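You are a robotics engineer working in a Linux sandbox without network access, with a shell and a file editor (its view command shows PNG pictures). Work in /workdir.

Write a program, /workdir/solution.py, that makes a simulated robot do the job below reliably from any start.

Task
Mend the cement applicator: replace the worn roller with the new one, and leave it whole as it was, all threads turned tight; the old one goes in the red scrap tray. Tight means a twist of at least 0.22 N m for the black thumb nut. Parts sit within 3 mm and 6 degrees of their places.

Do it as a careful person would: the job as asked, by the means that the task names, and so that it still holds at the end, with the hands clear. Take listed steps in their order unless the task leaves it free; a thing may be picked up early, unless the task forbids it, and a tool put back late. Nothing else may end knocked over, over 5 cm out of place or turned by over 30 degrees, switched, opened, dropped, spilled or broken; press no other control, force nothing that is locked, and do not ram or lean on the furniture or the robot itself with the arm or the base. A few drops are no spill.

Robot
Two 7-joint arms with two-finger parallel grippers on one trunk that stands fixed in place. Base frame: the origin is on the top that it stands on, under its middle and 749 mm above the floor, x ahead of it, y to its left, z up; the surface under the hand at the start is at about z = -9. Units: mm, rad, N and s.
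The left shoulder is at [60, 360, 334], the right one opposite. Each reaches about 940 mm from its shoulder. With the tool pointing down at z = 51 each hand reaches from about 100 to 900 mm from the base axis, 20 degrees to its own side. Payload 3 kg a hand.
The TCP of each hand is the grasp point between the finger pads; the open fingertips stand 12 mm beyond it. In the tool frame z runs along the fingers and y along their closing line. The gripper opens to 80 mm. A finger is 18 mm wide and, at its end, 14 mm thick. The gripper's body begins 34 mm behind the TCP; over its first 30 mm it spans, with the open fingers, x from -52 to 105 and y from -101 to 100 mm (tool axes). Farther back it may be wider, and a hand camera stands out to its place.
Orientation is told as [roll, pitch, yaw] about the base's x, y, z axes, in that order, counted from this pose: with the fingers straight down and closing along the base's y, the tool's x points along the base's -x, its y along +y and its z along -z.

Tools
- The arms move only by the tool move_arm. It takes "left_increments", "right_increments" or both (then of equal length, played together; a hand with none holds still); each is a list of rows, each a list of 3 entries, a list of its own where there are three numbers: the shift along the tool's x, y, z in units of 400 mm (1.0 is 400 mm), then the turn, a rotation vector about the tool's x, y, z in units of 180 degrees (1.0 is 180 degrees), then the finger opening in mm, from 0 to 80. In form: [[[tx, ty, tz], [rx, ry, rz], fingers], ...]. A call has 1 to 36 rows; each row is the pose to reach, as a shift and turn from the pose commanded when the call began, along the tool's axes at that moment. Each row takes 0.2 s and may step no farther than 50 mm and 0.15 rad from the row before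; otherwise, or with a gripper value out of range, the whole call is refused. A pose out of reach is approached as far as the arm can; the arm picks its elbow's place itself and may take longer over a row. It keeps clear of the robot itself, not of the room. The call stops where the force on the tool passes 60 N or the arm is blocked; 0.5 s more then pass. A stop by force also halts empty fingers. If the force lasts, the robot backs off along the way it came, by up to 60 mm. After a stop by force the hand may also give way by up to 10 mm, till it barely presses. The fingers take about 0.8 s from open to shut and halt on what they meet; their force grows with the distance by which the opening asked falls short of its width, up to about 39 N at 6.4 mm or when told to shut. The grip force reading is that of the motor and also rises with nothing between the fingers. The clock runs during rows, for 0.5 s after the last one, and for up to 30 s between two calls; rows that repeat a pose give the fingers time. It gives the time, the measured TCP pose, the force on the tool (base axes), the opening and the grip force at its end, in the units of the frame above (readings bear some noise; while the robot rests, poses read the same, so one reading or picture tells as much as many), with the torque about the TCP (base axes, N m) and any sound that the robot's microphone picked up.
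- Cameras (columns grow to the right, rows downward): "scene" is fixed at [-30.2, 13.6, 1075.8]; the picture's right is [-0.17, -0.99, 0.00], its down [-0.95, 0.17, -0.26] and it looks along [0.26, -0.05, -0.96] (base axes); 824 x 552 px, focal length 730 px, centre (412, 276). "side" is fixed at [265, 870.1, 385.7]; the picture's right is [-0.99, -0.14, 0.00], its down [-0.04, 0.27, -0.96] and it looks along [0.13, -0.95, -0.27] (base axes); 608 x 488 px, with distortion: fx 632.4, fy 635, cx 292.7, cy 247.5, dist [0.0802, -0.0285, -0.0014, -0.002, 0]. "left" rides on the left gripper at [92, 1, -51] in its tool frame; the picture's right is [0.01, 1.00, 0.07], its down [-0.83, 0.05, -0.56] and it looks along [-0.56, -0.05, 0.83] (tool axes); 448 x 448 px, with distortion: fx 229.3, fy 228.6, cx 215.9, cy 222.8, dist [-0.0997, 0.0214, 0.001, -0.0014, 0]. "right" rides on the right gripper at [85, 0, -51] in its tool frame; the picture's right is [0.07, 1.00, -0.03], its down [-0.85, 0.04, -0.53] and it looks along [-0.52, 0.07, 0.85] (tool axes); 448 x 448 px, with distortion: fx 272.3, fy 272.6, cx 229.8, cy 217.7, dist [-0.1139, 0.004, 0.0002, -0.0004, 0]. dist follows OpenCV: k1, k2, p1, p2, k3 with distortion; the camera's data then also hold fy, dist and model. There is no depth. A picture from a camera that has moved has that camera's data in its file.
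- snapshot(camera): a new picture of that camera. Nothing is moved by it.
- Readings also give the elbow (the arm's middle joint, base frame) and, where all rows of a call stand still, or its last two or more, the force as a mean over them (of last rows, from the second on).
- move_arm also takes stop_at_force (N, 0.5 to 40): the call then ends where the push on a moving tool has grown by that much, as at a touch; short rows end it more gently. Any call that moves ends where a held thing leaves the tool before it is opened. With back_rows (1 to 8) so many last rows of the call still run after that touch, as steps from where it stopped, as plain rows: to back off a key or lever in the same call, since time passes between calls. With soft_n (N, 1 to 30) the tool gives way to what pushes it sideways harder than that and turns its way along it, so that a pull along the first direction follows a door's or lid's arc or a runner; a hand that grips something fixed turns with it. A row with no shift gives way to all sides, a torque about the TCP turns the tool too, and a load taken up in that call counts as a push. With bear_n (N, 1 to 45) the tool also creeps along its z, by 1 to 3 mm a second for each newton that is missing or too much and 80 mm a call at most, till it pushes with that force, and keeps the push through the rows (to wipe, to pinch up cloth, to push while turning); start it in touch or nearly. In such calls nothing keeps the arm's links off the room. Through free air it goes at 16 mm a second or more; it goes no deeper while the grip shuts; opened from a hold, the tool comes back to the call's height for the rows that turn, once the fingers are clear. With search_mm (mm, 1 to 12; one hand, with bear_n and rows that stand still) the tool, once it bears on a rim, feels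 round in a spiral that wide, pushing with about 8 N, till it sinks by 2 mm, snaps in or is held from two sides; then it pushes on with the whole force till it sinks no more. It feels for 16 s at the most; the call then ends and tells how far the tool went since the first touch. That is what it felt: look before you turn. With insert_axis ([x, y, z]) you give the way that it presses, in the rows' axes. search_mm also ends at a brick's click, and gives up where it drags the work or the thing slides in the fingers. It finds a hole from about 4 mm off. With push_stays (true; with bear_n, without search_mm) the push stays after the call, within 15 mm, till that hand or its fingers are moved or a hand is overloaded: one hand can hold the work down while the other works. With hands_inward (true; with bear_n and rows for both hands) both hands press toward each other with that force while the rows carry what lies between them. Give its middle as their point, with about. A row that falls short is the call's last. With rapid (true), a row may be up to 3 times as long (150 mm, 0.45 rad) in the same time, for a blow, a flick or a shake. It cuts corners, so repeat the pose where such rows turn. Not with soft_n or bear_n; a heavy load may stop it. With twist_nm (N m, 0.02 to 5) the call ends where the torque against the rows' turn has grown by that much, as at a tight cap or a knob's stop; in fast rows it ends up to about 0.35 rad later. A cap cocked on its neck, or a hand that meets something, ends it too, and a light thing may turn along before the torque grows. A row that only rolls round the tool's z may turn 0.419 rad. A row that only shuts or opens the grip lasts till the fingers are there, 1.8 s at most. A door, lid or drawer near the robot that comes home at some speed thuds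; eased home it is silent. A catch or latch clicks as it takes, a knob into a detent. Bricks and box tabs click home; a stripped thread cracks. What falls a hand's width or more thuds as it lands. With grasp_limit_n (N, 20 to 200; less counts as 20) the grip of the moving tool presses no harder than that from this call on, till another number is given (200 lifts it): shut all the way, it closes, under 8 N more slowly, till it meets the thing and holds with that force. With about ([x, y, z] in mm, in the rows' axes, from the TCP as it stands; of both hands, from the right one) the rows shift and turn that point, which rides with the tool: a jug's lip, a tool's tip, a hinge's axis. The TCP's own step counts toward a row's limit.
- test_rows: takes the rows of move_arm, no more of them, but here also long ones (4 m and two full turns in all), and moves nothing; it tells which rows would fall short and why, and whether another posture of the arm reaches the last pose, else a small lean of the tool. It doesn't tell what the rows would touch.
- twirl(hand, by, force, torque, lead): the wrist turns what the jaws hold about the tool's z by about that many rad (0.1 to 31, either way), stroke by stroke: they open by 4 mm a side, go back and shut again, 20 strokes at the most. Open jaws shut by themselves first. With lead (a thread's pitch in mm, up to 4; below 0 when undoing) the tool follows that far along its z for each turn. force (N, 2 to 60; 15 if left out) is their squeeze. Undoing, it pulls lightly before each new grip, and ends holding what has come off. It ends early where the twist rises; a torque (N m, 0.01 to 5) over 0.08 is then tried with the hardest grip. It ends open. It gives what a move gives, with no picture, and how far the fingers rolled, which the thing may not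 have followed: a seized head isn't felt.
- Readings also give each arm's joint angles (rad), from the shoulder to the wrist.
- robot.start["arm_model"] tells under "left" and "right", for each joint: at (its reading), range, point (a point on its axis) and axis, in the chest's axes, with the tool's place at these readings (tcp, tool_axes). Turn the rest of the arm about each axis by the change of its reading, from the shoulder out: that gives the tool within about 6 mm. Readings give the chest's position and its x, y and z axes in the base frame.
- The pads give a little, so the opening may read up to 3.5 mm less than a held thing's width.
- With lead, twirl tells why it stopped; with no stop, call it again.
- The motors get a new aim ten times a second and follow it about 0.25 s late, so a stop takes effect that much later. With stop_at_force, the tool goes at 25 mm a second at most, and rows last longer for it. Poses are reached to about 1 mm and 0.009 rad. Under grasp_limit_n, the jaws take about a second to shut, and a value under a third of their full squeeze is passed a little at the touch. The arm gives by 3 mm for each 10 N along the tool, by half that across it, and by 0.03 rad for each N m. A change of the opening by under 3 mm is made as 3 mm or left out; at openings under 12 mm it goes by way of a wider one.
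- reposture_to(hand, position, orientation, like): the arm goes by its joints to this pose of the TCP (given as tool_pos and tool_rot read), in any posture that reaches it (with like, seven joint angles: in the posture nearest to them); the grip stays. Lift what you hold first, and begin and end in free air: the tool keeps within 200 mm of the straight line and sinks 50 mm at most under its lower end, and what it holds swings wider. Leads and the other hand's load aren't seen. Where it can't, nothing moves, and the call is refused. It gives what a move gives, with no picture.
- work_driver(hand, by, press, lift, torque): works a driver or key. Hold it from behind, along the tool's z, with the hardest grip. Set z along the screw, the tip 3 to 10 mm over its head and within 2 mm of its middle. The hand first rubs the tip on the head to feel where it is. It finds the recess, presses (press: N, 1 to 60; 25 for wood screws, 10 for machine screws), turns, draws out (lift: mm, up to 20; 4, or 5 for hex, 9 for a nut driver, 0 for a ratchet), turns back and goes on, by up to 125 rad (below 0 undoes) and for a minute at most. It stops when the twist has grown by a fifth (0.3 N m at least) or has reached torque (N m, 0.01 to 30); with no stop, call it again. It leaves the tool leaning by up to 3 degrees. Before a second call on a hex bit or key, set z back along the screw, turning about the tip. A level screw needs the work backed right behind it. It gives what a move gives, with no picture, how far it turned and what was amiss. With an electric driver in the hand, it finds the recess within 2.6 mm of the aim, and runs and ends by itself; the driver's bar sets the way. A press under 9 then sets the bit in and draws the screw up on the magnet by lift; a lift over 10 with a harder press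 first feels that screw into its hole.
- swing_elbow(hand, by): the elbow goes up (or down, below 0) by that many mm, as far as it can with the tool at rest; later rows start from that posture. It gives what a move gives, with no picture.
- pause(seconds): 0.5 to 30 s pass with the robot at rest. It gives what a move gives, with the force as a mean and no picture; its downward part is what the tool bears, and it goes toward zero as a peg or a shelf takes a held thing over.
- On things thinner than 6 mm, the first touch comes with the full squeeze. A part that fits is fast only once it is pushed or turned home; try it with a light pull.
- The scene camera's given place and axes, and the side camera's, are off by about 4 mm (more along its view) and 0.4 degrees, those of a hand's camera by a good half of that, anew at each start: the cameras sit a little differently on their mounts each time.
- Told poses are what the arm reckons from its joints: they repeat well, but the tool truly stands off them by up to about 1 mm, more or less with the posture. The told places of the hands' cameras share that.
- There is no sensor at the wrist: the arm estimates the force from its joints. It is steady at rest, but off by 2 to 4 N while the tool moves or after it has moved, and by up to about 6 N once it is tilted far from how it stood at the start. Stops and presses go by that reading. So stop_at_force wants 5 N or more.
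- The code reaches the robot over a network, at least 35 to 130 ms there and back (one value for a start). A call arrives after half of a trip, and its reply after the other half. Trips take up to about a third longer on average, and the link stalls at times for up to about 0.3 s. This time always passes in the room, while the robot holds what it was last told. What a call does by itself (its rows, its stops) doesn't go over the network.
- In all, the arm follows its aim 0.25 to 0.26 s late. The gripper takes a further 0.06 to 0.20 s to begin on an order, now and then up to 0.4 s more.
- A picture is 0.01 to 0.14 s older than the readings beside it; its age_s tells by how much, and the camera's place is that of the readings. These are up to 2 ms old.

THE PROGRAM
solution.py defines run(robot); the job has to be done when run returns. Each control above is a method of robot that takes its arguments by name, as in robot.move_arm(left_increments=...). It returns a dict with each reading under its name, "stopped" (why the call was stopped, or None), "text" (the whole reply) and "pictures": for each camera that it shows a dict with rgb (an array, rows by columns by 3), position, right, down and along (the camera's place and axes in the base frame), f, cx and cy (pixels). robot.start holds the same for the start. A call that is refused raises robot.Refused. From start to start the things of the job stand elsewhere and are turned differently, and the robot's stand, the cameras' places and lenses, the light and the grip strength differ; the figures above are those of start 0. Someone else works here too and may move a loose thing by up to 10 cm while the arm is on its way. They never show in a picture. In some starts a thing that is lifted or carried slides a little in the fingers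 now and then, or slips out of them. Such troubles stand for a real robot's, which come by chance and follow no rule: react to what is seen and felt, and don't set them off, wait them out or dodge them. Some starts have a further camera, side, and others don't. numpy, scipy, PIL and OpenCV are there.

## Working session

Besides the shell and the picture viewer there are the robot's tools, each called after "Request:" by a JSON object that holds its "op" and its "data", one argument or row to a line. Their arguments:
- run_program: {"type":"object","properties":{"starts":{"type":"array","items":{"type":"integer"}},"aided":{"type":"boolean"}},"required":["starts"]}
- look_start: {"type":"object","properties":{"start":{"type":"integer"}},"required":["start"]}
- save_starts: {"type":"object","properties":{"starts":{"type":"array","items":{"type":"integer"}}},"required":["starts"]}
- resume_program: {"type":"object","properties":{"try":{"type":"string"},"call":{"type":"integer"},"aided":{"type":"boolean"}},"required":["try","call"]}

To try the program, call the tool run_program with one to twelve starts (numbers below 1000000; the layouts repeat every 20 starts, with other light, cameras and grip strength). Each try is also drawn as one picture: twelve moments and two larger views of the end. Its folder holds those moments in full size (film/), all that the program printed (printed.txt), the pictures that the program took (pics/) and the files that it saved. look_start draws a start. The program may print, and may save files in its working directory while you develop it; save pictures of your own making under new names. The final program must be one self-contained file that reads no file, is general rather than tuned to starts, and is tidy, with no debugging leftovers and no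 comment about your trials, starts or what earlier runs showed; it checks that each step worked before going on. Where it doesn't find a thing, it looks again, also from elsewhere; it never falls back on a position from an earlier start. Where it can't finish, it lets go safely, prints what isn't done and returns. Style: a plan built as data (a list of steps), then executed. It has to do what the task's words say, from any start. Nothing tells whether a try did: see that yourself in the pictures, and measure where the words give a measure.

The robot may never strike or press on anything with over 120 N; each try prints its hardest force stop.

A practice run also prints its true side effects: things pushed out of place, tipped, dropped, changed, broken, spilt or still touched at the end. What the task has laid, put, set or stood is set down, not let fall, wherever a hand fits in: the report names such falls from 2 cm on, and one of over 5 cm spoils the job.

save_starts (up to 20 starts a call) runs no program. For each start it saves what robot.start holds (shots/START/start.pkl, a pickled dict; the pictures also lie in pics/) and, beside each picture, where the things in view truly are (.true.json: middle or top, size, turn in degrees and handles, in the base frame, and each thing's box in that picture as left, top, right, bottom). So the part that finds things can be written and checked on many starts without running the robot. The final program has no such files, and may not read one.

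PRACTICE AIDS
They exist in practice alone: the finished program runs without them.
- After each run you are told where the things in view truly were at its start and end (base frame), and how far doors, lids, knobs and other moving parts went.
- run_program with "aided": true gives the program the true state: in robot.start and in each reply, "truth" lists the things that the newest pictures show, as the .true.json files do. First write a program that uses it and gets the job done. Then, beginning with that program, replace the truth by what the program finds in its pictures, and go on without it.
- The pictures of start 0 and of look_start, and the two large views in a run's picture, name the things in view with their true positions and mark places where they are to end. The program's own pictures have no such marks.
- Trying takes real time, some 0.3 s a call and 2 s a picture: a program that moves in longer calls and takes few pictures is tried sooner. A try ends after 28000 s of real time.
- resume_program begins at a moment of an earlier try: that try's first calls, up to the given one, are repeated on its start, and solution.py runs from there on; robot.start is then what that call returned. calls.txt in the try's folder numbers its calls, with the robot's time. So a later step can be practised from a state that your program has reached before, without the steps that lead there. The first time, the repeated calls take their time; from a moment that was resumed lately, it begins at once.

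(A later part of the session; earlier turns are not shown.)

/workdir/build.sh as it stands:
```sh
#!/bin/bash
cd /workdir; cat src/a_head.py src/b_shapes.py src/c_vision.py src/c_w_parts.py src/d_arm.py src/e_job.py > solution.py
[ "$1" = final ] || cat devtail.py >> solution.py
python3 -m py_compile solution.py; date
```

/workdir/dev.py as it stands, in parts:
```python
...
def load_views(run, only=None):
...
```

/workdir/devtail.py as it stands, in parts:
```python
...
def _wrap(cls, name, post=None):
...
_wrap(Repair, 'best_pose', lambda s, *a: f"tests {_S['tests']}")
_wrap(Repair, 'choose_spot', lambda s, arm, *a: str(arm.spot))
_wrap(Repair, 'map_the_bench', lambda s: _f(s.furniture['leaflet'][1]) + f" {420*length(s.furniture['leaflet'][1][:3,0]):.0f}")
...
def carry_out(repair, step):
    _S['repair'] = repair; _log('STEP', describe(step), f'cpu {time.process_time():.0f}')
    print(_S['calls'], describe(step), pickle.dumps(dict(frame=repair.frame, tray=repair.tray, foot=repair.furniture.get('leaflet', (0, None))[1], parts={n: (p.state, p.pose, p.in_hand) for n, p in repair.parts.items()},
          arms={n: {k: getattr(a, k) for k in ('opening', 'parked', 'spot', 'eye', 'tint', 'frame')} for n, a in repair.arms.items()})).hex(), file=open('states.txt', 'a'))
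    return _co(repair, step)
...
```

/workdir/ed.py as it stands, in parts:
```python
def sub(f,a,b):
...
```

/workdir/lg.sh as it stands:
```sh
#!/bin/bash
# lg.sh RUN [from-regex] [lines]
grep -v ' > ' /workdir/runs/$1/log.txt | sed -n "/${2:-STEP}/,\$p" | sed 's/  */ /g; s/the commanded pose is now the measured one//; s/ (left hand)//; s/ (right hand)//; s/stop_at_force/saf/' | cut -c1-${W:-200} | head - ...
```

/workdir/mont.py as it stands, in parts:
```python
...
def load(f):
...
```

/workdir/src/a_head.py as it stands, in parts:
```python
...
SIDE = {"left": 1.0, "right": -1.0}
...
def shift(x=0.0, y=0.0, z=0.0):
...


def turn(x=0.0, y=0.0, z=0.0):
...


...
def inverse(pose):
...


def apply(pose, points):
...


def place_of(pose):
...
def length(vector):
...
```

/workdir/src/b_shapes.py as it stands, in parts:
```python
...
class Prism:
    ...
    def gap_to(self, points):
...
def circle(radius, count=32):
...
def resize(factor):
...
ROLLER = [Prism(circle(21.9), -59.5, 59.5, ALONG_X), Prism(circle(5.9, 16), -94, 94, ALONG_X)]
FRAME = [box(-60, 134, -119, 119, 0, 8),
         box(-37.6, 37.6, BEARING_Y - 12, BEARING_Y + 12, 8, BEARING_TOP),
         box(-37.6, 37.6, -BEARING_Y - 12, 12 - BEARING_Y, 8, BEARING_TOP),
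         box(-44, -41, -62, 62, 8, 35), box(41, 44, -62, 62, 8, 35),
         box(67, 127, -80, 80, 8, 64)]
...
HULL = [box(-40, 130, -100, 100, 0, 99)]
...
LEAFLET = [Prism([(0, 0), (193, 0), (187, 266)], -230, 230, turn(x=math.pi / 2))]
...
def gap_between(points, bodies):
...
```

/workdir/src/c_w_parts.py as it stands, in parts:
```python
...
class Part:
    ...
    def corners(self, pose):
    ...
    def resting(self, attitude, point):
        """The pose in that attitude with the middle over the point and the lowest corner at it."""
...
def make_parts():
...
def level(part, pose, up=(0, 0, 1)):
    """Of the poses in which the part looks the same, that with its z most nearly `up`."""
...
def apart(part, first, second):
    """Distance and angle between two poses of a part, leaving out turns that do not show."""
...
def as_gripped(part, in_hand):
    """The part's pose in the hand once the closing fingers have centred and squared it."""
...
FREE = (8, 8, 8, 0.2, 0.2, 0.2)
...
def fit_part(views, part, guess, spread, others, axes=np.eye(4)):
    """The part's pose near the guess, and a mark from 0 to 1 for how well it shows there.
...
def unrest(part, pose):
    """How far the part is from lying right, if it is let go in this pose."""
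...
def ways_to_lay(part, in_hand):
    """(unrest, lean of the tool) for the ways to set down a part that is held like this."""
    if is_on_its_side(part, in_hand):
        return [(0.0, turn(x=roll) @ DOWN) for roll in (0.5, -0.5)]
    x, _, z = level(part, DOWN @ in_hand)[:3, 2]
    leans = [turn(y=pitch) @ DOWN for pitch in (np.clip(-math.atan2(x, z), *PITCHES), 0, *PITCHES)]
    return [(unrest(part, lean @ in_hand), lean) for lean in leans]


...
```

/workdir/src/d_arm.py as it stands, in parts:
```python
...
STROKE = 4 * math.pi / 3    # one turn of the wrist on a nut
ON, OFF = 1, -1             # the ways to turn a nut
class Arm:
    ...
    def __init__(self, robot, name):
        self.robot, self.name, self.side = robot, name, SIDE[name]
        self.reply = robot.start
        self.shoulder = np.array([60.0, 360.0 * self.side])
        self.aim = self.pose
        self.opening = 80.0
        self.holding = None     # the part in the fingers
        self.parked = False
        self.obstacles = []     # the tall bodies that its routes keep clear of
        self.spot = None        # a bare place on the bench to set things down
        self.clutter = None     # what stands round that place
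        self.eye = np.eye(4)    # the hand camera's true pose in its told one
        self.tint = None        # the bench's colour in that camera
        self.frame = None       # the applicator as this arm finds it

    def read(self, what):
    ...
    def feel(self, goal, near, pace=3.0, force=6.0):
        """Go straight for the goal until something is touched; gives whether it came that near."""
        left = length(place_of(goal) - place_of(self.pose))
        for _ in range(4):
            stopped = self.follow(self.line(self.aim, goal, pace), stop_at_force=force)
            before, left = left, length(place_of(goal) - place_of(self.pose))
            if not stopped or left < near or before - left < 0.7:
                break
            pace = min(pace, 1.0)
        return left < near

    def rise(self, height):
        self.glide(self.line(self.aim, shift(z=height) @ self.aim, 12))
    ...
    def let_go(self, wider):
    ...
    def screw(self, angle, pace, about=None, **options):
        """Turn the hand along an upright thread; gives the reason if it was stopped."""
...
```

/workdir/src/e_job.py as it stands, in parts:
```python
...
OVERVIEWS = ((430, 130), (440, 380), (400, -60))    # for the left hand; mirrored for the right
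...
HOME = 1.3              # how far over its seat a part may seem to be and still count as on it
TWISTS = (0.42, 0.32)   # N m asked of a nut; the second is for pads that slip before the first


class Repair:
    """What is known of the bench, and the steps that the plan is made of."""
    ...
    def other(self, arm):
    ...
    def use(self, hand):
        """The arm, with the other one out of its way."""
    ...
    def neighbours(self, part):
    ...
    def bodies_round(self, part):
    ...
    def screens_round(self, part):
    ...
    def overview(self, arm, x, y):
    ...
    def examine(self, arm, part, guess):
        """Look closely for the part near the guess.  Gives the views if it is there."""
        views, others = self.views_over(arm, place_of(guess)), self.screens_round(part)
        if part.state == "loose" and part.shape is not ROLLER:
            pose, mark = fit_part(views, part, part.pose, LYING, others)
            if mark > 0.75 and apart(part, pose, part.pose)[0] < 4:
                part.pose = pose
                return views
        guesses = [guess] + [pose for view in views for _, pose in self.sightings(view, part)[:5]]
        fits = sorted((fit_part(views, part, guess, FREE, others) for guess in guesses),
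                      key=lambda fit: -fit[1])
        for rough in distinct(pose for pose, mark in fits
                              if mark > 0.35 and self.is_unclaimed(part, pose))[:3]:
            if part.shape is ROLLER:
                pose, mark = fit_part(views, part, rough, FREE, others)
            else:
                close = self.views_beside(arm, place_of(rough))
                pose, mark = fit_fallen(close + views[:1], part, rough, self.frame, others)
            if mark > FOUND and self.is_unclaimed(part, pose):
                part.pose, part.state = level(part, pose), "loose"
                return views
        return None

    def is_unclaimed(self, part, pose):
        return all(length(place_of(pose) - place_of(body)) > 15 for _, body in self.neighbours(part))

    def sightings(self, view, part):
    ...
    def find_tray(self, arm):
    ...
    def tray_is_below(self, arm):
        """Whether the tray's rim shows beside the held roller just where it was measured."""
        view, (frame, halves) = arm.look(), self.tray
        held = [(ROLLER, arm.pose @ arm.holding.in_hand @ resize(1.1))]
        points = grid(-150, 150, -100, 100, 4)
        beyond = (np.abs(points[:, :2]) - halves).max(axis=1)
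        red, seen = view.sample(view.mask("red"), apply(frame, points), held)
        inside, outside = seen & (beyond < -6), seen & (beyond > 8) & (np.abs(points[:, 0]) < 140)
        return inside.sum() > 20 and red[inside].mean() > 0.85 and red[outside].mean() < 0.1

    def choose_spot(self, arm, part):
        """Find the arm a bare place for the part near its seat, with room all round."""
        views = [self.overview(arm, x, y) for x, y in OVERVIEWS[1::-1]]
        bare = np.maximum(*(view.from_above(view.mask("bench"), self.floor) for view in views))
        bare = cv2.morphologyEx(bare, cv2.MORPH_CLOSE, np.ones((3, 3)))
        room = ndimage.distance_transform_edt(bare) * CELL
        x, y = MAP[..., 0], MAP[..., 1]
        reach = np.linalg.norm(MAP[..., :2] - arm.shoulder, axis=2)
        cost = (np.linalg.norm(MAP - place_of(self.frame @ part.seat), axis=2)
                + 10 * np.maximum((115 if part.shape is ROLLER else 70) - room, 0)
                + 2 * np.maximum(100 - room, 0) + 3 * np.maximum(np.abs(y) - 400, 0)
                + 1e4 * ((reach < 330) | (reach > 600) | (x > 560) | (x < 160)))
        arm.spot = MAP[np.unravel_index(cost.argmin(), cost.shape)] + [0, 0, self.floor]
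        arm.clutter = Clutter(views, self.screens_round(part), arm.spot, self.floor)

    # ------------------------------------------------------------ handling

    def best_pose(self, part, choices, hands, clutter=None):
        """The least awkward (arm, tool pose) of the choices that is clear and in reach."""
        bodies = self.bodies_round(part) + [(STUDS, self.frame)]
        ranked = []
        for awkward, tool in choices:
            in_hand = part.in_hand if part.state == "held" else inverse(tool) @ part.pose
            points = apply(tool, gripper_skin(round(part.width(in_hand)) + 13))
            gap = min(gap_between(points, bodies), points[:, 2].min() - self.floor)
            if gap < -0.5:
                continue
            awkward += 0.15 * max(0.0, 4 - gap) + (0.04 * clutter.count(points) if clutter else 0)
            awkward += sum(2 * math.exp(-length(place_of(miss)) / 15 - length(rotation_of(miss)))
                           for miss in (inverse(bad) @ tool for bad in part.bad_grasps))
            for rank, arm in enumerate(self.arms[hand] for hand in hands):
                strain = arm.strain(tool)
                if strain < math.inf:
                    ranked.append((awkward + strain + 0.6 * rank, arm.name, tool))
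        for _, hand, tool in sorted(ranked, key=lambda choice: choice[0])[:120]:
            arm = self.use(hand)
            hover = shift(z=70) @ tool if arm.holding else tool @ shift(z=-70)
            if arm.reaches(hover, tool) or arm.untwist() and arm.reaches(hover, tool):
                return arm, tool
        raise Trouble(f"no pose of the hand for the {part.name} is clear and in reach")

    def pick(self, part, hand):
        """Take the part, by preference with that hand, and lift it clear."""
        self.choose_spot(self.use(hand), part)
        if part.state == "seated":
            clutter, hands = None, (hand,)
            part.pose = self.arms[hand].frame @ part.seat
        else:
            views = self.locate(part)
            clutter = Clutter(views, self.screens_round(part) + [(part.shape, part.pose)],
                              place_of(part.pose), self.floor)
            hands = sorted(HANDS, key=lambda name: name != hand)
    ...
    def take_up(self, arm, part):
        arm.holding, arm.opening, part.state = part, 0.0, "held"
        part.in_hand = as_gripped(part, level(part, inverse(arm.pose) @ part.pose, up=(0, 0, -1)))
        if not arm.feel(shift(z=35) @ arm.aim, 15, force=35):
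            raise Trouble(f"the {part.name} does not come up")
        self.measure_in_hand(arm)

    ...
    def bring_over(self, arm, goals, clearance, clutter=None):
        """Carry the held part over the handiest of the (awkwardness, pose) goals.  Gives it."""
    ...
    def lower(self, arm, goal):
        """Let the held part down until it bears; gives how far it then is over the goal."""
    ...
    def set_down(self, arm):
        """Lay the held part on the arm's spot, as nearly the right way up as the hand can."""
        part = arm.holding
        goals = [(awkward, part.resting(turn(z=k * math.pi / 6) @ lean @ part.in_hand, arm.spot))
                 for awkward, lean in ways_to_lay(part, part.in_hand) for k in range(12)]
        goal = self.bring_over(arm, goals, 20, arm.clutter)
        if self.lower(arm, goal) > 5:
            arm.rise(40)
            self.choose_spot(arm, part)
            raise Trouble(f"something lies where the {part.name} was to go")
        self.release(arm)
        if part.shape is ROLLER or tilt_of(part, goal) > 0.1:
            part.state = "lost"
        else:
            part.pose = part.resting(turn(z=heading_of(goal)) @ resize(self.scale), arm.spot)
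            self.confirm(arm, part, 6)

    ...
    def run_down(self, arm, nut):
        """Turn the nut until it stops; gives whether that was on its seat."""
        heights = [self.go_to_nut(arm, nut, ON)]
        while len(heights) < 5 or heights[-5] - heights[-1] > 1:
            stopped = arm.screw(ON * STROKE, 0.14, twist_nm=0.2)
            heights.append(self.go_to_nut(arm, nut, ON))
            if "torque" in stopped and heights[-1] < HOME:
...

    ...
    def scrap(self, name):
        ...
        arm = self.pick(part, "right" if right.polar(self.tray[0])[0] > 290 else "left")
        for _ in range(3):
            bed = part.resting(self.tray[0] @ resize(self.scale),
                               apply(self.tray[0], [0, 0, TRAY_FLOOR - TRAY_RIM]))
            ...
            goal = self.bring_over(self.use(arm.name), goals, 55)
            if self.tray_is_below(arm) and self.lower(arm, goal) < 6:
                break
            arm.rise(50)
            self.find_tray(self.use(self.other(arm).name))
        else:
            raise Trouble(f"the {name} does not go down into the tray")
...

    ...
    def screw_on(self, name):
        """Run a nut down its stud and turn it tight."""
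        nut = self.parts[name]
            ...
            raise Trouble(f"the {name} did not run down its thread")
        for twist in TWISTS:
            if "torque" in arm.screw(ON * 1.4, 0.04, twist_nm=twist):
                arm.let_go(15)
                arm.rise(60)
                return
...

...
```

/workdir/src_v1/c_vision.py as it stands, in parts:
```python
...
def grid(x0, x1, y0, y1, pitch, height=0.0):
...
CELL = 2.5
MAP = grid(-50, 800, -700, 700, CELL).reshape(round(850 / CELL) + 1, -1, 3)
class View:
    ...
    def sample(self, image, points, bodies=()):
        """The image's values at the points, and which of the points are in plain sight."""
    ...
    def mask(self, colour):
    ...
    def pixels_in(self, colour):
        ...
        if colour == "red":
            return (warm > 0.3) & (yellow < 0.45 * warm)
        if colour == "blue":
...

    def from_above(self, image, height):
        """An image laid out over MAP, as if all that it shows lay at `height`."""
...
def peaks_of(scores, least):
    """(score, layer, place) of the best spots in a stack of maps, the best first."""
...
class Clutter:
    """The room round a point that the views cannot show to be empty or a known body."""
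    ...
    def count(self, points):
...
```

```bash
cd /workdir && W=190 ./lg.sh 015_start0 "STEP seat left cap" 14; echo; W=190 ./lg.sh 015_start10 "STEP seat new" 22; echo; for r in 3 4 10; do W=190 ./lg.sh 015_start$r "slipped" 22 | grep -E "fallen|examine|thud|lower|in_hand" | head -7; echo; done
```

```text
 834.5 c398 v106 STEP seat left cap cpu 38
 848.4 c403 v108 < choose_spot . [ 177.5 -150. -8.97]
 857.3 c409 v111 < examine . [497.58 344.28 -2.27] y59.9 zx0.0 zy0.0 marks n1 max0.92 last0.92 TRUE [497.0, 345.0, -2.0] y-30.0 t0 err [ 0.58 -0.72 -0.27]
 857.3 c409 v111 < locate . 
 857.3 c410 v111 < best_pose (left,[512.37 369.82 5.94] y-120.1 zx-0.0 zy0.0) tests 11
 864.4 c412 v112 < confirm . [497.94 344.46 -2.27] y59.9 zx0.0 zy0.0 marks n1 max0.95 last0.95 TRUE [497.0, 345.0, -2.0] y-30.0 t0 err [ 0.94 -0.54 -0.27]
 874.1 c420 v113 ! confirm Trouble('the left cap is not where it was')
 874.1 c420 v113 ! pick Trouble('the left cap is not where it was')
 874.1 c420 v113 ! fetch Trouble('the left cap is not where it was')
 885.0 c425 v115 < choose_spot . [480. 305. -8.97]
 912.2 c437 v121 fallen [464.78 420.79 -2.63] y63.7 zx0.6 zy-0.7 -> [464.96 420.61 -2.26] y63.8 zx0.0 zy0.0 tilt 0.00 mark 0.94 TRUE [464.0, 421.0, -2.0] y-26.0 t0 err [ 0.96 -0.39 -0.26]
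 912.2 c437 v121 < examine . [464.96 420.61 -2.26] y63.8 zx0.0 zy0.0 marks n63 max1.0 last0.25 TRUE [464.0, 421.0, -2.0] y-26.0 t0 err [ 0.96 -0.39 -0.26]
 912.2 c437 v121 < locate . 
 912.2 c438 v121 < best_pose (left,[477.98 447.09 5.94] y-116.2 zx-0.0 zy0.0) tests 12

 703.5 c327 v90 STEP seat new roller cpu 33
 717.8 c332 v92 < choose_spot . [560. 390. -3.24]
 722.9 c333 v92 # move_arm {} left hand out of reach, approached as far as the arm can: row 16 (row 16: the arm would meet the robot's body; short by 12.0 mm and 0.052 rad) [94.3, 25.1, 244.
 730.0 c338 v94 # reposture_to {'hand': 'left'} [142.2, -51.8, 419.5] [-0.8, -1.7, 1.7] 79.7 j [ 1.33 0.04 -0.01]
 733.0 c340 v95 < examine . [ 95.09 184.17 19.32] y21.7 zx0.5 zy-0.0 marks n8 max0.93 last0.91 TRUE [95.0, 184.0, 19.0] y22.0 t0 err [0.09 0.17 0.32]
 733.0 c340 v95 < locate . 
 743.7 c367 v95 < best_pose (left,[ 96.23 181.12 26.62] y21.7 zx0.5 zy-24.1) tests 34
 756.2 c370 v96 < confirm . [ 95.44 184.17 19.3 ] y21.8 zx0.5 zy0.0 marks n1 max0.9 last0.9 TRUE [95.0, 184.0, 19.0] y22.0 t0 err [0.44 0.17 0.3 ]
 761.3 c374 v96 # move_arm {'saf': 6.0} left hand out of reach, approached as far as the arm can: row 5 (row 5: the arm would meet the robot's body; short by 5.0 mm and 0.0 rad) [101.9, 167.
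 761.3 c374 v96 ! pick Trouble('the hand met something on its way to the new roller')
 761.3 c374 v96 ! fetch Trouble('the hand met something on its way to the new roller')
 777.2 c380 v98 < choose_spot . [487.5 445. -3.24]
 782.5 c381 v98 # move_arm {} left hand out of reach, approached as far as the arm can: row 17 (row 17: the arm would meet the robot's body; short by 10.0 mm and 0.035 rad) [78.2, 29.4, 236.
 786.5 c386 v101 < examine . [ 94.85 184.04 19.27] y21.8 zx0.4 zy0.0 marks n8 max0.93 last0.91 TRUE [95.0, 184.0, 19.0] y22.0 t0 err [-0.15 0.04 0.27]
 786.5 c386 v101 < locate . 
 797.4 c437 v101 < best_pose (left,[ 96.01 180.99 26.58] y-158.2 zx-0.4 zy24.1) tests 84
 810.9 c440 v102 < confirm . [ 94.72 184.15 19.26] y21.9 zx0.4 zy0.0 marks n1 max0.84 last0.84 TRUE [95.0, 184.0, 19.0] y22.0 t0 err [-0.28 0.15 0.26]
 821.5 c446 v103 < confirm . [ 95.83 184.88 19.26] y22.0 zx0.3 zy0.0 marks n1 max0.8 last0.8 TRUE [95.0, 184.0, 19.0] y22.0 t0 err [0.83 0.88 0.26]
 826.4 c449 v104 < measure_in_hand . [ 1.39 0.32 -8.49] y-0.0 zx-0.5 zy0.0 w43.8 marks n1 max0.85 last0.85 TRUE [94.0, 184.0, 54.0] y22.0 t0 err [1.24 0.91 0.29]
 826.4 c449 v104 < pick left 
 826.4 c449 v104 < fetch left 
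 826.4 c450 v104 < best_pose (left,[267.7 15.42 63.71] y85.2 zx-0.5 zy-0.0) tests 85

 521.3 c235 v66 fallen [210.98 168.78 0.76] y175.2 zx0.2 zy-0.6 -> [210.87 168.49 1.56] y175.3 zx-0.0 zy-0.0 tilt 0.00 mark 0.98 TRUE [211.0, 169.0, 2.0] y-95.0 t0 err [-0.13 -0.51 -0.44]
 521.3 c235 v66 < examine . [210.87 168.49 1.56] y175.3 zx-0.0 zy-0.0 marks n109 max1.0 last0.35 TRUE [211.0, 169.0, 2.0] y-95.0 t0 err [-0.13 -0.51 -0.44]
 560.9 c255 v71 < measure_in_hand . [-30.66 -0.12 -8.33] y-0.2 zx0.1 zy-0.0 w24.3 marks n1 max0.91 last0.91 TRUE [334.0, 105.0, 103.0] y-97.0 t0 err [0.15 0.4 0.51]
 566.5 c258 v72 < measure_in_hand . [-30.44 0.11 -7.89] y0.1 zx0.3 zy-0.0 w24.3 marks n1 max0.88 last0.88 TRUE [400.0, 197.0, 36.0] y180.0 t0 err [ 0.04 0.47 -0.1 ]
 569.8 c262 v73 < measure_in_hand . [-30.12 0.51 -8.29] y-0.2 zx0.3 zy-0.0 w24.3 marks n1 max0.85 last0.85 TRUE [400.0, 197.0, 20.0] y179.0 t0 err [-0.04 -0.17 0.47]
 573.4 c263 v73 < lower 0.83 F[-1.8, 1.0, 0.5] [399.8 166.5 10.5] y90.1 zx-0.0 zy0.2

 1033.0 c494 v145 fallen [188.4 -24.91 6.12] y0.0 zx0.5 zy-2.0 -> [188.32 -25.01 7.15] y-1.8 zx0.0 zy-0.0 tilt 0.00 mark 0.96 TRUE [188.0, -25.0, 7.0] y18.0 t0 err [ 0.32 -0.01 0.15]
 1033.0 c494 v145 < examine . [188.32 -25.01 7.15] y-1.8 zx0.0 zy-0.0 marks n109 max0.96 last0.27 TRUE [188.0, -25.0, 7.0] y18.0 t0 err [ 0.32 -0.01 0.15]
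 1058.5 c508 v148 < measure_in_hand . [-0.22 -0.15 -6.98] y-75.7 zx-0.0 zy-0.2 w26.8 marks n1 max0.85 last0.85 TRUE [188.0, -26.0, 42.0] y18.0 t0 err [-0.22 0.43 -0.18]
 1066.2 c511 v149 < measure_in_hand . [-0.01 0.02 -6.8 ] y-75.7 zx-0.0 zy-0.1 w25.6 marks n1 max0.93 last0.93 TRUE [347.0, -14.0, 116.0] y146.0 t0 err [ 0.01 0.39 -0.5 ]
 1069.8 c515 v150 < measure_in_hand . [-0.32 -0.02 -6.86] y-75.7 zx-0.1 zy-0.2 w25.6 marks n1 max0.84 last0.84 TRUE [347.0, -13.0, 100.0] y146.0 t0 err [ 0.14 -0.31 -0.16]
 1072.2 c516 v150 < lower -0.04 F[-1.5, -0.5, 0.6] [346.9 -14.1 96.5] y35.5 zx-0.1 zy0.0

 319.4 c139 v45 fallen [403.53 198.92 5.96] y-129.7 zx-7.6 zy0.9 -> [402.78 198.53 6.57] y-130.7 zx-0.0 zy0.0 tilt 0.00 mark 0.95 TRUE [403.0, 198.0, 6.0] y-29.0 t0 err [-0.22 0.53 0.57]
 319.4 c139 v45 < examine . [402.78 198.53 6.57] y-130.7 zx-0.0 zy0.0 marks n101 max0.96 last0.59 TRUE [403.0, 198.0, 6.0] y-29.0 t0 err [-0.22 0.53 0.57]
 499.3 c212 v58 < measure_in_hand . [ 0. 0.03 -6.08] y-0.0 zx-0.5 zy0.0 w27.5 marks n1 max0.83 last0.83 TRUE [285.0, -64.0, 138.0] y60.0 t0 err [0.03 0.09 0.12]
```

```bash
cd /workdir && cat > t_tmp.py <<'E'
from dev import *
f=open('runs/015_start1/views.pkl','rb'); n=0; seen=[]
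while True:
    try: d=pickle.load(f)
    except EOFError: break
    n+=1
    if any('leaf' in t['name'] for t in d['truth'] or []): seen.append(n)
print(seen[-25:], n)
V=load_views('015_start1',[131,132,133,134,135,136])
cv2.imwrite('v/m.png',np.vstack([np.hstack([np.clip(V[k].rgb,0,255).astype(np.uint8) for k in r]) for r in ((131,132,133),(134,135,136))])[...,::-1])
E
python3 t_tmp.py
```

```text
[74, 75, 76, 77, 78, 79, 80, 83, 84, 85, 86, 102, 103, 106, 107, 108, 110, 111, 112, 113, 114, 115, 116, 132, 133] 196
```

View /workdir/v/m.png

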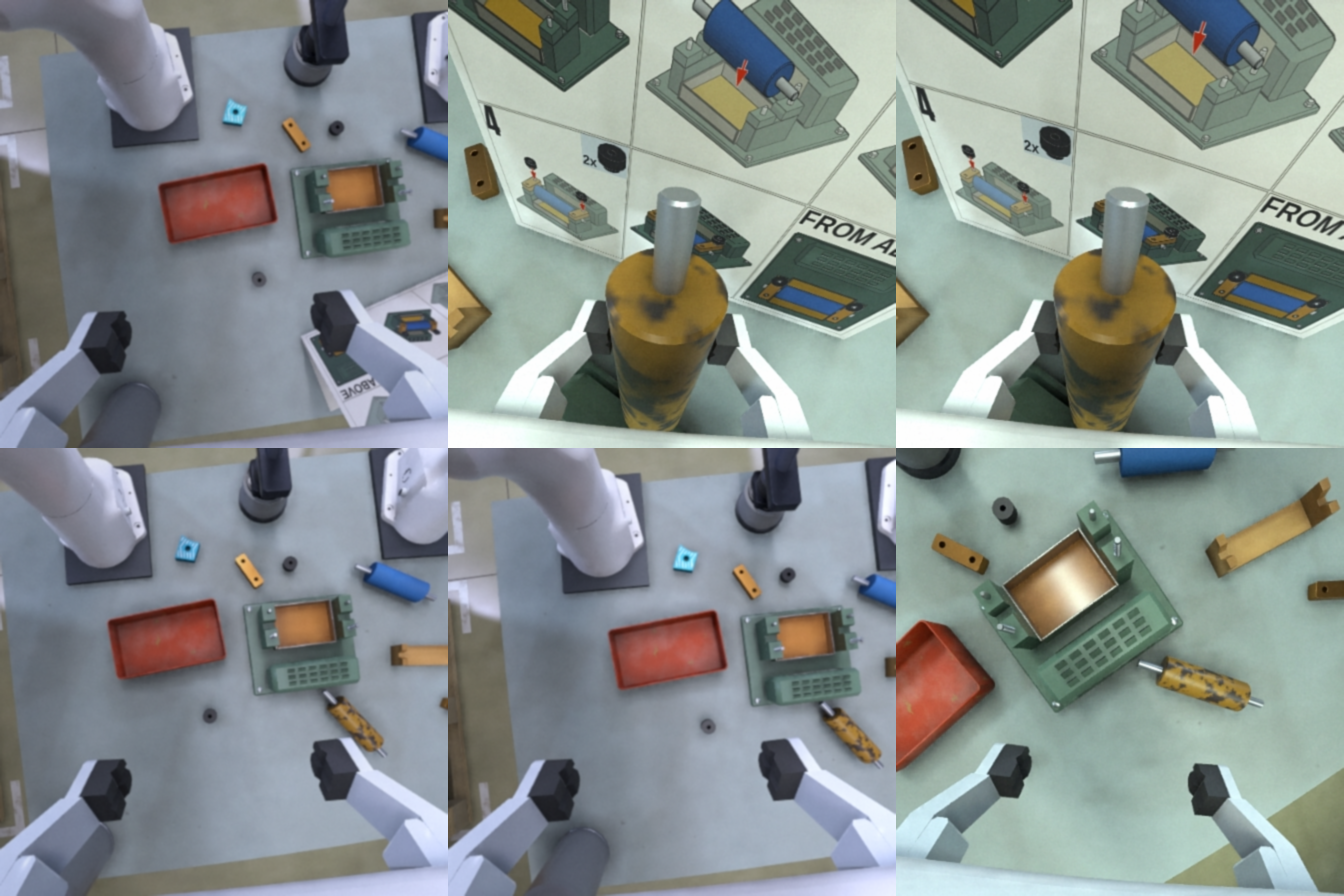

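```bash
cd /workdir && cp -r src src_v2 && cat ed.py && cat > t_tray.py <<'E'
from dev import *
import re
def bands(view,frame,halves,held):
    points = grid(-150, 150, -100, 100, 3)
    beyond = (np.abs(points[:, :2]) - halves).max(axis=1)
    rgb = view.rgb / view.tint + 0.02
    warm, yellow = np.log(rgb[..., 0] / rgb[..., 1]), np.log(rgb[..., 1] / rgb[..., 2])
    out=[]
    for m in (view.mask('red'), (warm>0.3)&(yellow<0.45*warm)|(warm>0.85), ):
        red, seen = view.sample(m, apply(frame, points), held)
        i,o=seen&(abs(beyond+12)<6), seen&(abs(beyond-14)<6)
        out.append((i.sum(), round(red[i].mean(),2), round(red[o].mean(),2)))
    return out
for run in ['015_start%d'%k for k in (0,1,3,4,5,10)]:
    L=open(f'runs/{run}/log.txt').read().split('\n'); tray=None; todo=[]
    for l in L:
        m=re.search(r'< find_tray \. \(\[(.*?)\] y(\S+) .*,\[(.*?)\]',l)
        if m: tray=(shift(*map(float,m[1].split()))@turn(z=math.radians(float(m[2]))),np.array(list(map(float,m[3].split()))))
        m=re.search(r' v(\d+)\s+< tray_is_below',l)
        if m: todo.append((int(m[1]),tray))
    todo=todo[::3]
    V=load_views(run,[n for n,_ in todo])
    for n,(fr,h) in todo:
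        v=V[n]; held=[(ROLLER,v.d['tool']@v.d['parts']['worn roller'][2]@resize(1.1))]
        rgb = v.rgb / v.tint + 0.02; warm=np.log(rgb[..., 0] / rgb[..., 1]); ye=np.log(rgb[..., 1] / rgb[..., 2])
        w,s=v.sample(warm,apply(held[0][1],ROLLER[0].points*0.7))
        print(run,n,*[[tuple(map(float,b)) for b in bands(v,fr@d,h,held)][k] for d,k in ((np.eye(4),0),(np.eye(4),1),(shift(0,20),1),(shift(20),1),(shift(-20),1))],'roller warm',np.percentile(w[s],[50,99]))
E
python3 t_tray.py
```

```text
def sub(f,a,b):
    f='/workdir/'+f; s=open(f).read(); assert s.count(a)==1,(f,a,s.count(a)); open(f,'w').write(s.replace(a,b))
015_start0 90 (568.0, 0.98, 0.0) (568.0, 0.98, 0.0) (499.0, 0.48, 0.35) (443.0, 0.99, 0.03) (551.0, 0.9, 0.14) roller warm [0.28 0.35]
015_start1 89 (390.0, 0.57, 0.0) (390.0, 0.97, 0.0) (392.0, 0.39, 0.37) (342.0, 0.9, 0.0) (343.0, 0.96, 0.19) roller warm [0.27 0.32]
015_start1 119 (418.0, 0.67, 0.0) (418.0, 0.96, 0.0) (410.0, 0.5, 0.21) (454.0, 0.62, 0.05) (373.0, 0.91, 0.23) roller warm [0.23 0.32]
015_start1 149 (519.0, 0.75, 0.0) (519.0, 0.97, 0.0) (395.0, 0.54, 0.24) (524.0, 0.68, 0.07) (498.0, 0.9, 0.22) roller warm [0.17 0.33]
015_start3 84 (331.0, 1.0, 0.0) (331.0, 1.0, 0.0) (365.0, 0.37, 0.4) (300.0, 0.98, 0.13) (262.0, 1.0, 0.0) roller warm [0.2  0.31]
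015_start4 86 (496.0, 0.98, 0.0) (496.0, 0.98, 0.0) (382.0, 0.4, 0.48) (587.0, 0.92, 0.01) (414.0, 0.99, 0.09) roller warm [0.18 0.37]
015_start5 80 (422.0, 0.97, 0.0) (422.0, 0.97, 0.0) (419.0, 0.4, 0.26) (404.0, 0.89, 0.17) (329.0, 0.98, 0.02) roller warm [0.24 0.38]
015_start10 87 (421.0, 0.99, 0.0) (421.0, 0.99, 0.0) (421.0, 0.4, 0.29) (320.0, 0.99, 0.03) (399.0, 0.91, 0.15) roller warm [0.29 0.37]
```

```bash
cd /workdir && cat > e1.py <<'E'
from ed import sub
sub('src/c_vision.py','return (warm > 0.3) & (yellow < 0.45 * warm)','return (warm > 0.3) & (yellow < 0.45 * warm) | (warm > 0.85)')
J='src/e_job.py'
sub(J,'''        points = grid(-150, 150, -100, 100, 4)
''','''        points = grid(-150, 150, -100, 100, 3)
''')
sub(J,'''        inside, outside = seen & (beyond < -6), seen & (beyond > 8) & (np.abs(points[:, 0]) < 140)
        return inside.sum() > 20 and red[inside].mean() > 0.85 and red[outside].mean() < 0.1
''','''        inside, outside = (red[seen & (np.abs(beyond - band) < 6)] for band in (-12, 14))
        return inside.sum() > 0.7 * len(inside) and outside.sum() < 0.1 * len(outside)
''')
sub(J,'''        for _ in range(3):
            bed = part.resting''','''        stays_put = False
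        for _ in range(4):
            bed = part.resting''')
sub(J,'''            if self.tray_is_below(arm) and self.lower(arm, goal) < 6:
                break
            arm.rise(50)
            self.find_tray(self.use(self.other(arm).name))
''','''            if (stays_put or self.tray_is_below(arm)) and self.lower(arm, goal) < 6:
                break
            arm.rise(50)
            self.find_tray(self.use(self.other(arm).name))
            stays_put = length((self.tray[0] - bed)[:2, 3]) < 5
''')
# spots
a=open(J).read(); i=a.index('    def choose_spot('); j=a.index('    # ------------------------------------------------------------ handling')
a=a[:i]+'''    def choose_spots(self, arm, part):
        """Find the arm some bare places for the part, near its seat and with room all round."""
        arm.overviews = [self.overview(arm, x, y) for x, y in OVERVIEWS[1::-1]]
        bare = np.maximum(*(view.from_above(view.mask("bench"), self.floor)
                            for view in arm.overviews))
        bare = cv2.morphologyEx(bare, cv2.MORPH_CLOSE, np.ones((3, 3)))
        for shape, pose in arm.obstacles:
            cells = apply(inverse(pose), MAP.reshape(-1, 3) + [0, 0, self.floor + 5])
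            bare *= shape[0].gap_to(cells).reshape(bare.shape) > (30 if shape is LEAFLET else 0)
        room = ndimage.distance_transform_edt(bare) * CELL
        x, y = MAP[..., 0], MAP[..., 1]
        reach = np.linalg.norm(MAP[..., :2] - arm.shoulder, axis=2)
        cost = (np.linalg.norm(MAP - place_of(self.frame @ part.seat), axis=2)
                + 10 * np.maximum((115 if part.shape is ROLLER else 70) - room, 0)
                + 2 * np.maximum(100 - room, 0) + 3 * np.maximum(np.abs(y) - 400, 0)
                + 1e4 * ((reach < 300) | (reach > 600) | (x > 560) | (x < 160) | (room < 25)))
        arm.spots = [place + [0, 0, self.floor] for _, _, place in peaks_of(-cost[None], -1e5)[:4]]

'''+a[j:]
a=a.replace('self.choose_spot(','self.choose_spots(')
open(J,'w').write(a)
sub(J,'''        """Lay the held part on the arm's spot, as nearly the right way up as the hand can."""
        part = arm.holding
        goals = [(awkward, part.resting(turn(z=k * math.pi / 6) @ lean @ part.in_hand, arm.spot))
                 for awkward, lean in ways_to_lay(part, part.in_hand) for k in range(12)]
        goal = self.bring_over(arm, goals, 20, arm.clutter)
        if self.lower(arm, goal) > 5:
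            arm.rise(40)
            self.choose_spots(arm, part)
''','''        """Lay the held part on the arm's next spot, as nearly the right way up as the hand can."""
        part, spot = arm.holding, arm.spots[0]
        arm.spots = arm.spots[1:] + [spot]
        clutter = Clutter(arm.overviews, self.screens_round(part), spot, self.floor)
        goals = [(awkward, part.resting(turn(z=k * math.pi / 6) @ lean @ part.in_hand, spot))
                 for awkward, lean in ways_to_lay(part, part.in_hand) for k in range(12)]
        goals = [(awkward + 0.04 * clutter.count(part.corners(goal)), goal) for awkward, goal in goals
                 if gap_between(part.corners(goal), self.bodies_round(part)) > 10]
        goal = self.bring_over(arm, goals, 20, clutter)
        if self.lower(arm, goal) > 5:
            arm.rise(40)
''')
sub(J,'resize(self.scale), arm.spot)','resize(self.scale), spot)')
A='src/d_arm.py'
sub(A,'''        self.spot = None        # a bare place on the bench to set things down
        self.clutter = None     # what stands round that place
''','''        self.spots = []         # bare places on the bench to set things down
        self.overviews = []     # the views that those were found in
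''')
sub(A,'''        return left < near

''','''        return left < near or not stopped and left < 5

''')
sub('src/c_w_parts.py','''    return [(unrest(part, lean @ in_hand), lean) for lean in leans]
''','''    ways = [(unrest(part, lean @ in_hand), lean) for lean in leans]
    return [way for way in ways if way[0] < min(other[0] for other in ways) + 0.3]
''')
# plausibility
a=open(J).read().replace('is_unclaimed','is_possible'); open(J,'w').write(a)
sub(J,'''        return all(length(place_of(pose) - place_of(body)) > 15 for _, body in self.neighbours(part))
''','''        """Whether the part could lie there: not in another's place, nor through the frame."""
        half = 90 if part.shape is ROLLER else 0
        spine = apply(pose, grid(-half, half, 0, 0, 5)) + [0, 0, 10]
        return gap_between(spine, [(FRAME, self.frame)]) > -2 and all(
            length(place_of(pose - body)) > 15 for _, body in self.neighbours(part))
''')
sub(J,'''                      key=lambda fit: -fit[1])
        for rough''','''                      key=lambda fit: 0.15 * (apart(part, fit[0], guess)[0] > 30) - fit[1])
        for rough''')
sub(J,'fits = sorted((fit_part(views, part, guess, FREE, others) for guess in guesses),','fits = sorted((fit_part(views, part, start, FREE, others) for start in guesses),')
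# lifting
sub(J,'''        arm.holding, arm.opening, part.state = part, 0.0, "held"
        part.in_hand = as_gripped(part, level(part, inverse(arm.pose) @ part.pose, up=(0, 0, -1)))
        if not arm.feel(shift(z=35) @ arm.aim, 15, force=35):
''','''        """Lift the gripped part: a loose roller the way that the hand came, all else straight up."""
        backwards = part.shape is ROLLER and part.state == "loose"
        lifted = arm.aim @ shift(z=-40) if backwards else shift(z=35) @ arm.aim
        arm.holding, arm.opening, part.state = part, 0.0, "held"
        part.in_hand = as_gripped(part, level(part, inverse(arm.pose) @ part.pose, up=(0, 0, -1)))
        if not arm.feel(lifted, 15, force=35):
''')
# leaflet margin
sub(J,'''            awkward += 0.15 * max(0.0, 4 - gap) + (0.04 * clutter.count(points) if clutter else 0)
''','''            awkward += 0.15 * max(0.0, 4 - gap) + (0.04 * clutter.count(points) if clutter else 0)
            awkward += sum(0.1 * max(0.0, 25 - gap_between(points, [body]))
                           for body in bodies if body[0] is LEAFLET)
''')
# tightening
sub(J,'''TWISTS = (0.42, 0.32)   # N m asked of a nut; the second is for pads that slip before the first
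''','''TWISTS = (0.42,) * 6 + (0.33,) * 3      # N m asked of a nut; less at last, for pads that slip
''')
sub(J,'''        for twist in TWISTS:
            if "torque" in arm.screw(ON * 1.4, 0.04, twist_nm=twist):
                arm.let_go(15)
''','''        stops = 0
        for twist in TWISTS:
            stops = stops + 1 if "torque" in arm.screw(ON * 1.2, 0.034, twist_nm=twist) else 0
            if stops == 2:
                arm.let_go(15)
''')
sub(J,'''        """Run a nut down its stud and turn it tight."""''','''        """Run a nut down its stud and turn it until it has withstood the twist twice running."""''')
sub(J,'stopped = arm.screw(ON * STROKE, 0.14, twist_nm=0.2)','stopped = arm.screw(ON * STROKE, 0.14, twist_nm=0.25)')
D='devtail.py'
sub(D,"_wrap(Repair, 'choose_spot', lambda s, arm, *a: str(arm.spot))","_wrap(Repair, 'choose_spots', lambda s, arm, *a: str(np.array(arm.spots)[:,:2].tolist()))")
sub(D,"'parked', 'spot', ","'parked', ")
E
python3 e1.py && ./build.sh && cat > t_spot.py <<'E'
from dev import *
import re,types
ims=[]
for run in ['015_start1','015_start10','015_start0']:
    L=open(f'runs/{run}/log.txt').read().split('\n'); todo=[]
    st=pickle.loads(bytes.fromhex(open(f'runs/{run}/states.txt').read().split('\n')[6].split()[-1]))
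    for k,l in enumerate(L):
        m=re.search(r' v(\d+)\s+> choose_spot (\w+) (\w+ \w+)',l)
        if m: todo.append((int(m[1]),m[2],m[3]))
    todo=todo[:5]
    V=load_views(run,[n+k for n,_,_ in todo for k in (1,2)])
    for n,h,name in todo:
        R=Repair.__new__(Repair); R.frame=st['frame']; R.parts=make_parts(); it=iter([V[n+1],V[n+2]]); R.overview=lambda *a: next(it)
        arm=types.SimpleNamespace(shoulder=np.array([60,360*SIDE[h]]),obstacles=[(HULL,st['frame']),(LEAFLET,st['foot'])])
        t=time.time(); R.choose_spots(arm,R.parts[name]); print(run,h,name,np.array(arm.spots)[:,:2].tolist(),round(time.time()-t,1))
        im=np.dstack([np.maximum(*(v.from_above(v.rgb[...,c],R.floor) for v in arm.overviews)) for c in range(3)]).astype(np.uint8)
        for k,s in enumerate(arm.spots): cv2.circle(im,(int((s[1]+700)/2.5),int((s[0]+50)/2.5)),12-2*k,(255,0,255),2 if k==0 else 1)
        ims.append(cv2.resize(im,None,fx=0.6,fy=0.6))
cv2.imwrite('v/m.png',np.vstack([np.hstack(ims[k:k+5]) for k in (0,5,10)])[...,::-1])
E
python3 t_spot.py
```

```text
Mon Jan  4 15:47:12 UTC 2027
015_start1 left left nut [[160.0, 75.0], [492.5, 422.5], [325.0, 217.5], [492.5, -55.0]] 0.4
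015_start1 left left nut [[160.0, 42.5], [160.0, 75.0], [492.5, 422.5], [325.0, 217.5]] 0.4
015_start1 right right nut [[467.5, -157.5], [160.0, -57.5], [170.0, 127.5], [165.0, -697.5]] 0.4
015_start1 right right nut [[470.0, -160.0], [160.0, -55.0], [162.5, 127.5], [162.5, -690.0]] 0.4
015_start1 right right cap [[160.0, -55.0], [482.5, -282.5], [167.5, 125.0], [492.5, -87.5]] 0.4
015_start10 left left nut [[410.0, 345.0], [380.0, 185.0], [395.0, 237.5], [160.0, 75.0]] 0.4
015_start10 right right nut [[425.0, -365.0], [242.5, 207.5], [160.0, 80.0], [160.0, 45.0]] 0.4
015_start10 right right cap [[540.0, -385.0], [387.5, -405.0], [160.0, 85.0], [160.0, 55.0]] 0.4
015_start10 left left cap [[410.0, 345.0], [160.0, 75.0], [330.0, 172.5], [300.0, 172.5]] 0.4
015_start10 left worn roller [[560.0, 387.5], [345.0, 455.0], [160.0, 75.0], [160.0, 32.5]] 0.4
015_start0 left left nut [[175.0, 52.5], [485.0, 387.5], [322.5, 182.5], [360.0, 410.0]] 0.4
015_start0 left left nut [[175.0, 52.5], [482.5, 387.5], [322.5, 187.5], [357.5, 412.5]] 0.4
015_start0 right right nut [[177.5, -72.5], [505.0, -285.0], [447.5, -152.5], [217.5, 112.5]] 0.4
015_start0 right right cap [[505.0, -285.0], [230.0, 0.0], [232.5, -110.0], [220.0, 112.5]] 0.4
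015_start0 left left cap [[485.0, 387.5], [177.5, -152.5], [322.5, 185.0], [357.5, 410.0]] 0.4
```

View /workdir/v/m.png

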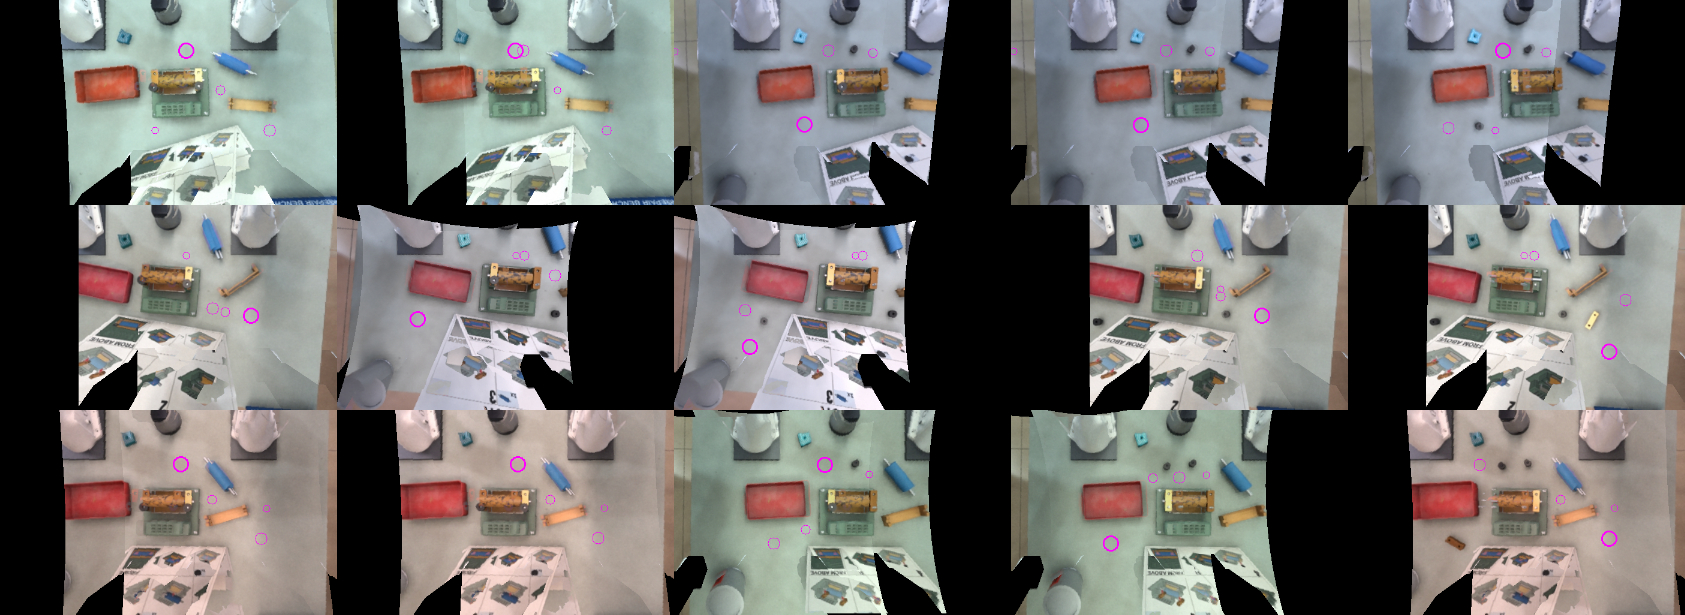

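```bash
cd /workdir && cat > e1.py <<'E'
from ed import sub
J='src/e_job.py'
sub(J,'''                + 1e4 * ((reach < 300) | (reach > 600) | (x > 560) | (x < 160) | (room < 25)))
        arm.spots = [place + [0, 0, self.floor] for _, _, place in peaks_of(-cost[None], -1e5)[:4]]
''','''                + 1e4 * ((reach < 320) | (reach > 600) | (x > 560) | (x < 160) | (np.abs(y) > 490)))
        arm.spots = [place + [0, 0, self.floor]
                     for _, _, place in peaks_of(-cost[None], -cost.min() - 450)[:4]]
''')
E
python3 e1.py && ./build.sh; df -h /workdir | tail -1; du -sh runs
```

```text
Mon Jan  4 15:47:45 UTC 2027
/dev/vda        252G  2.7G   79G   4% /
1.3G	runs
```

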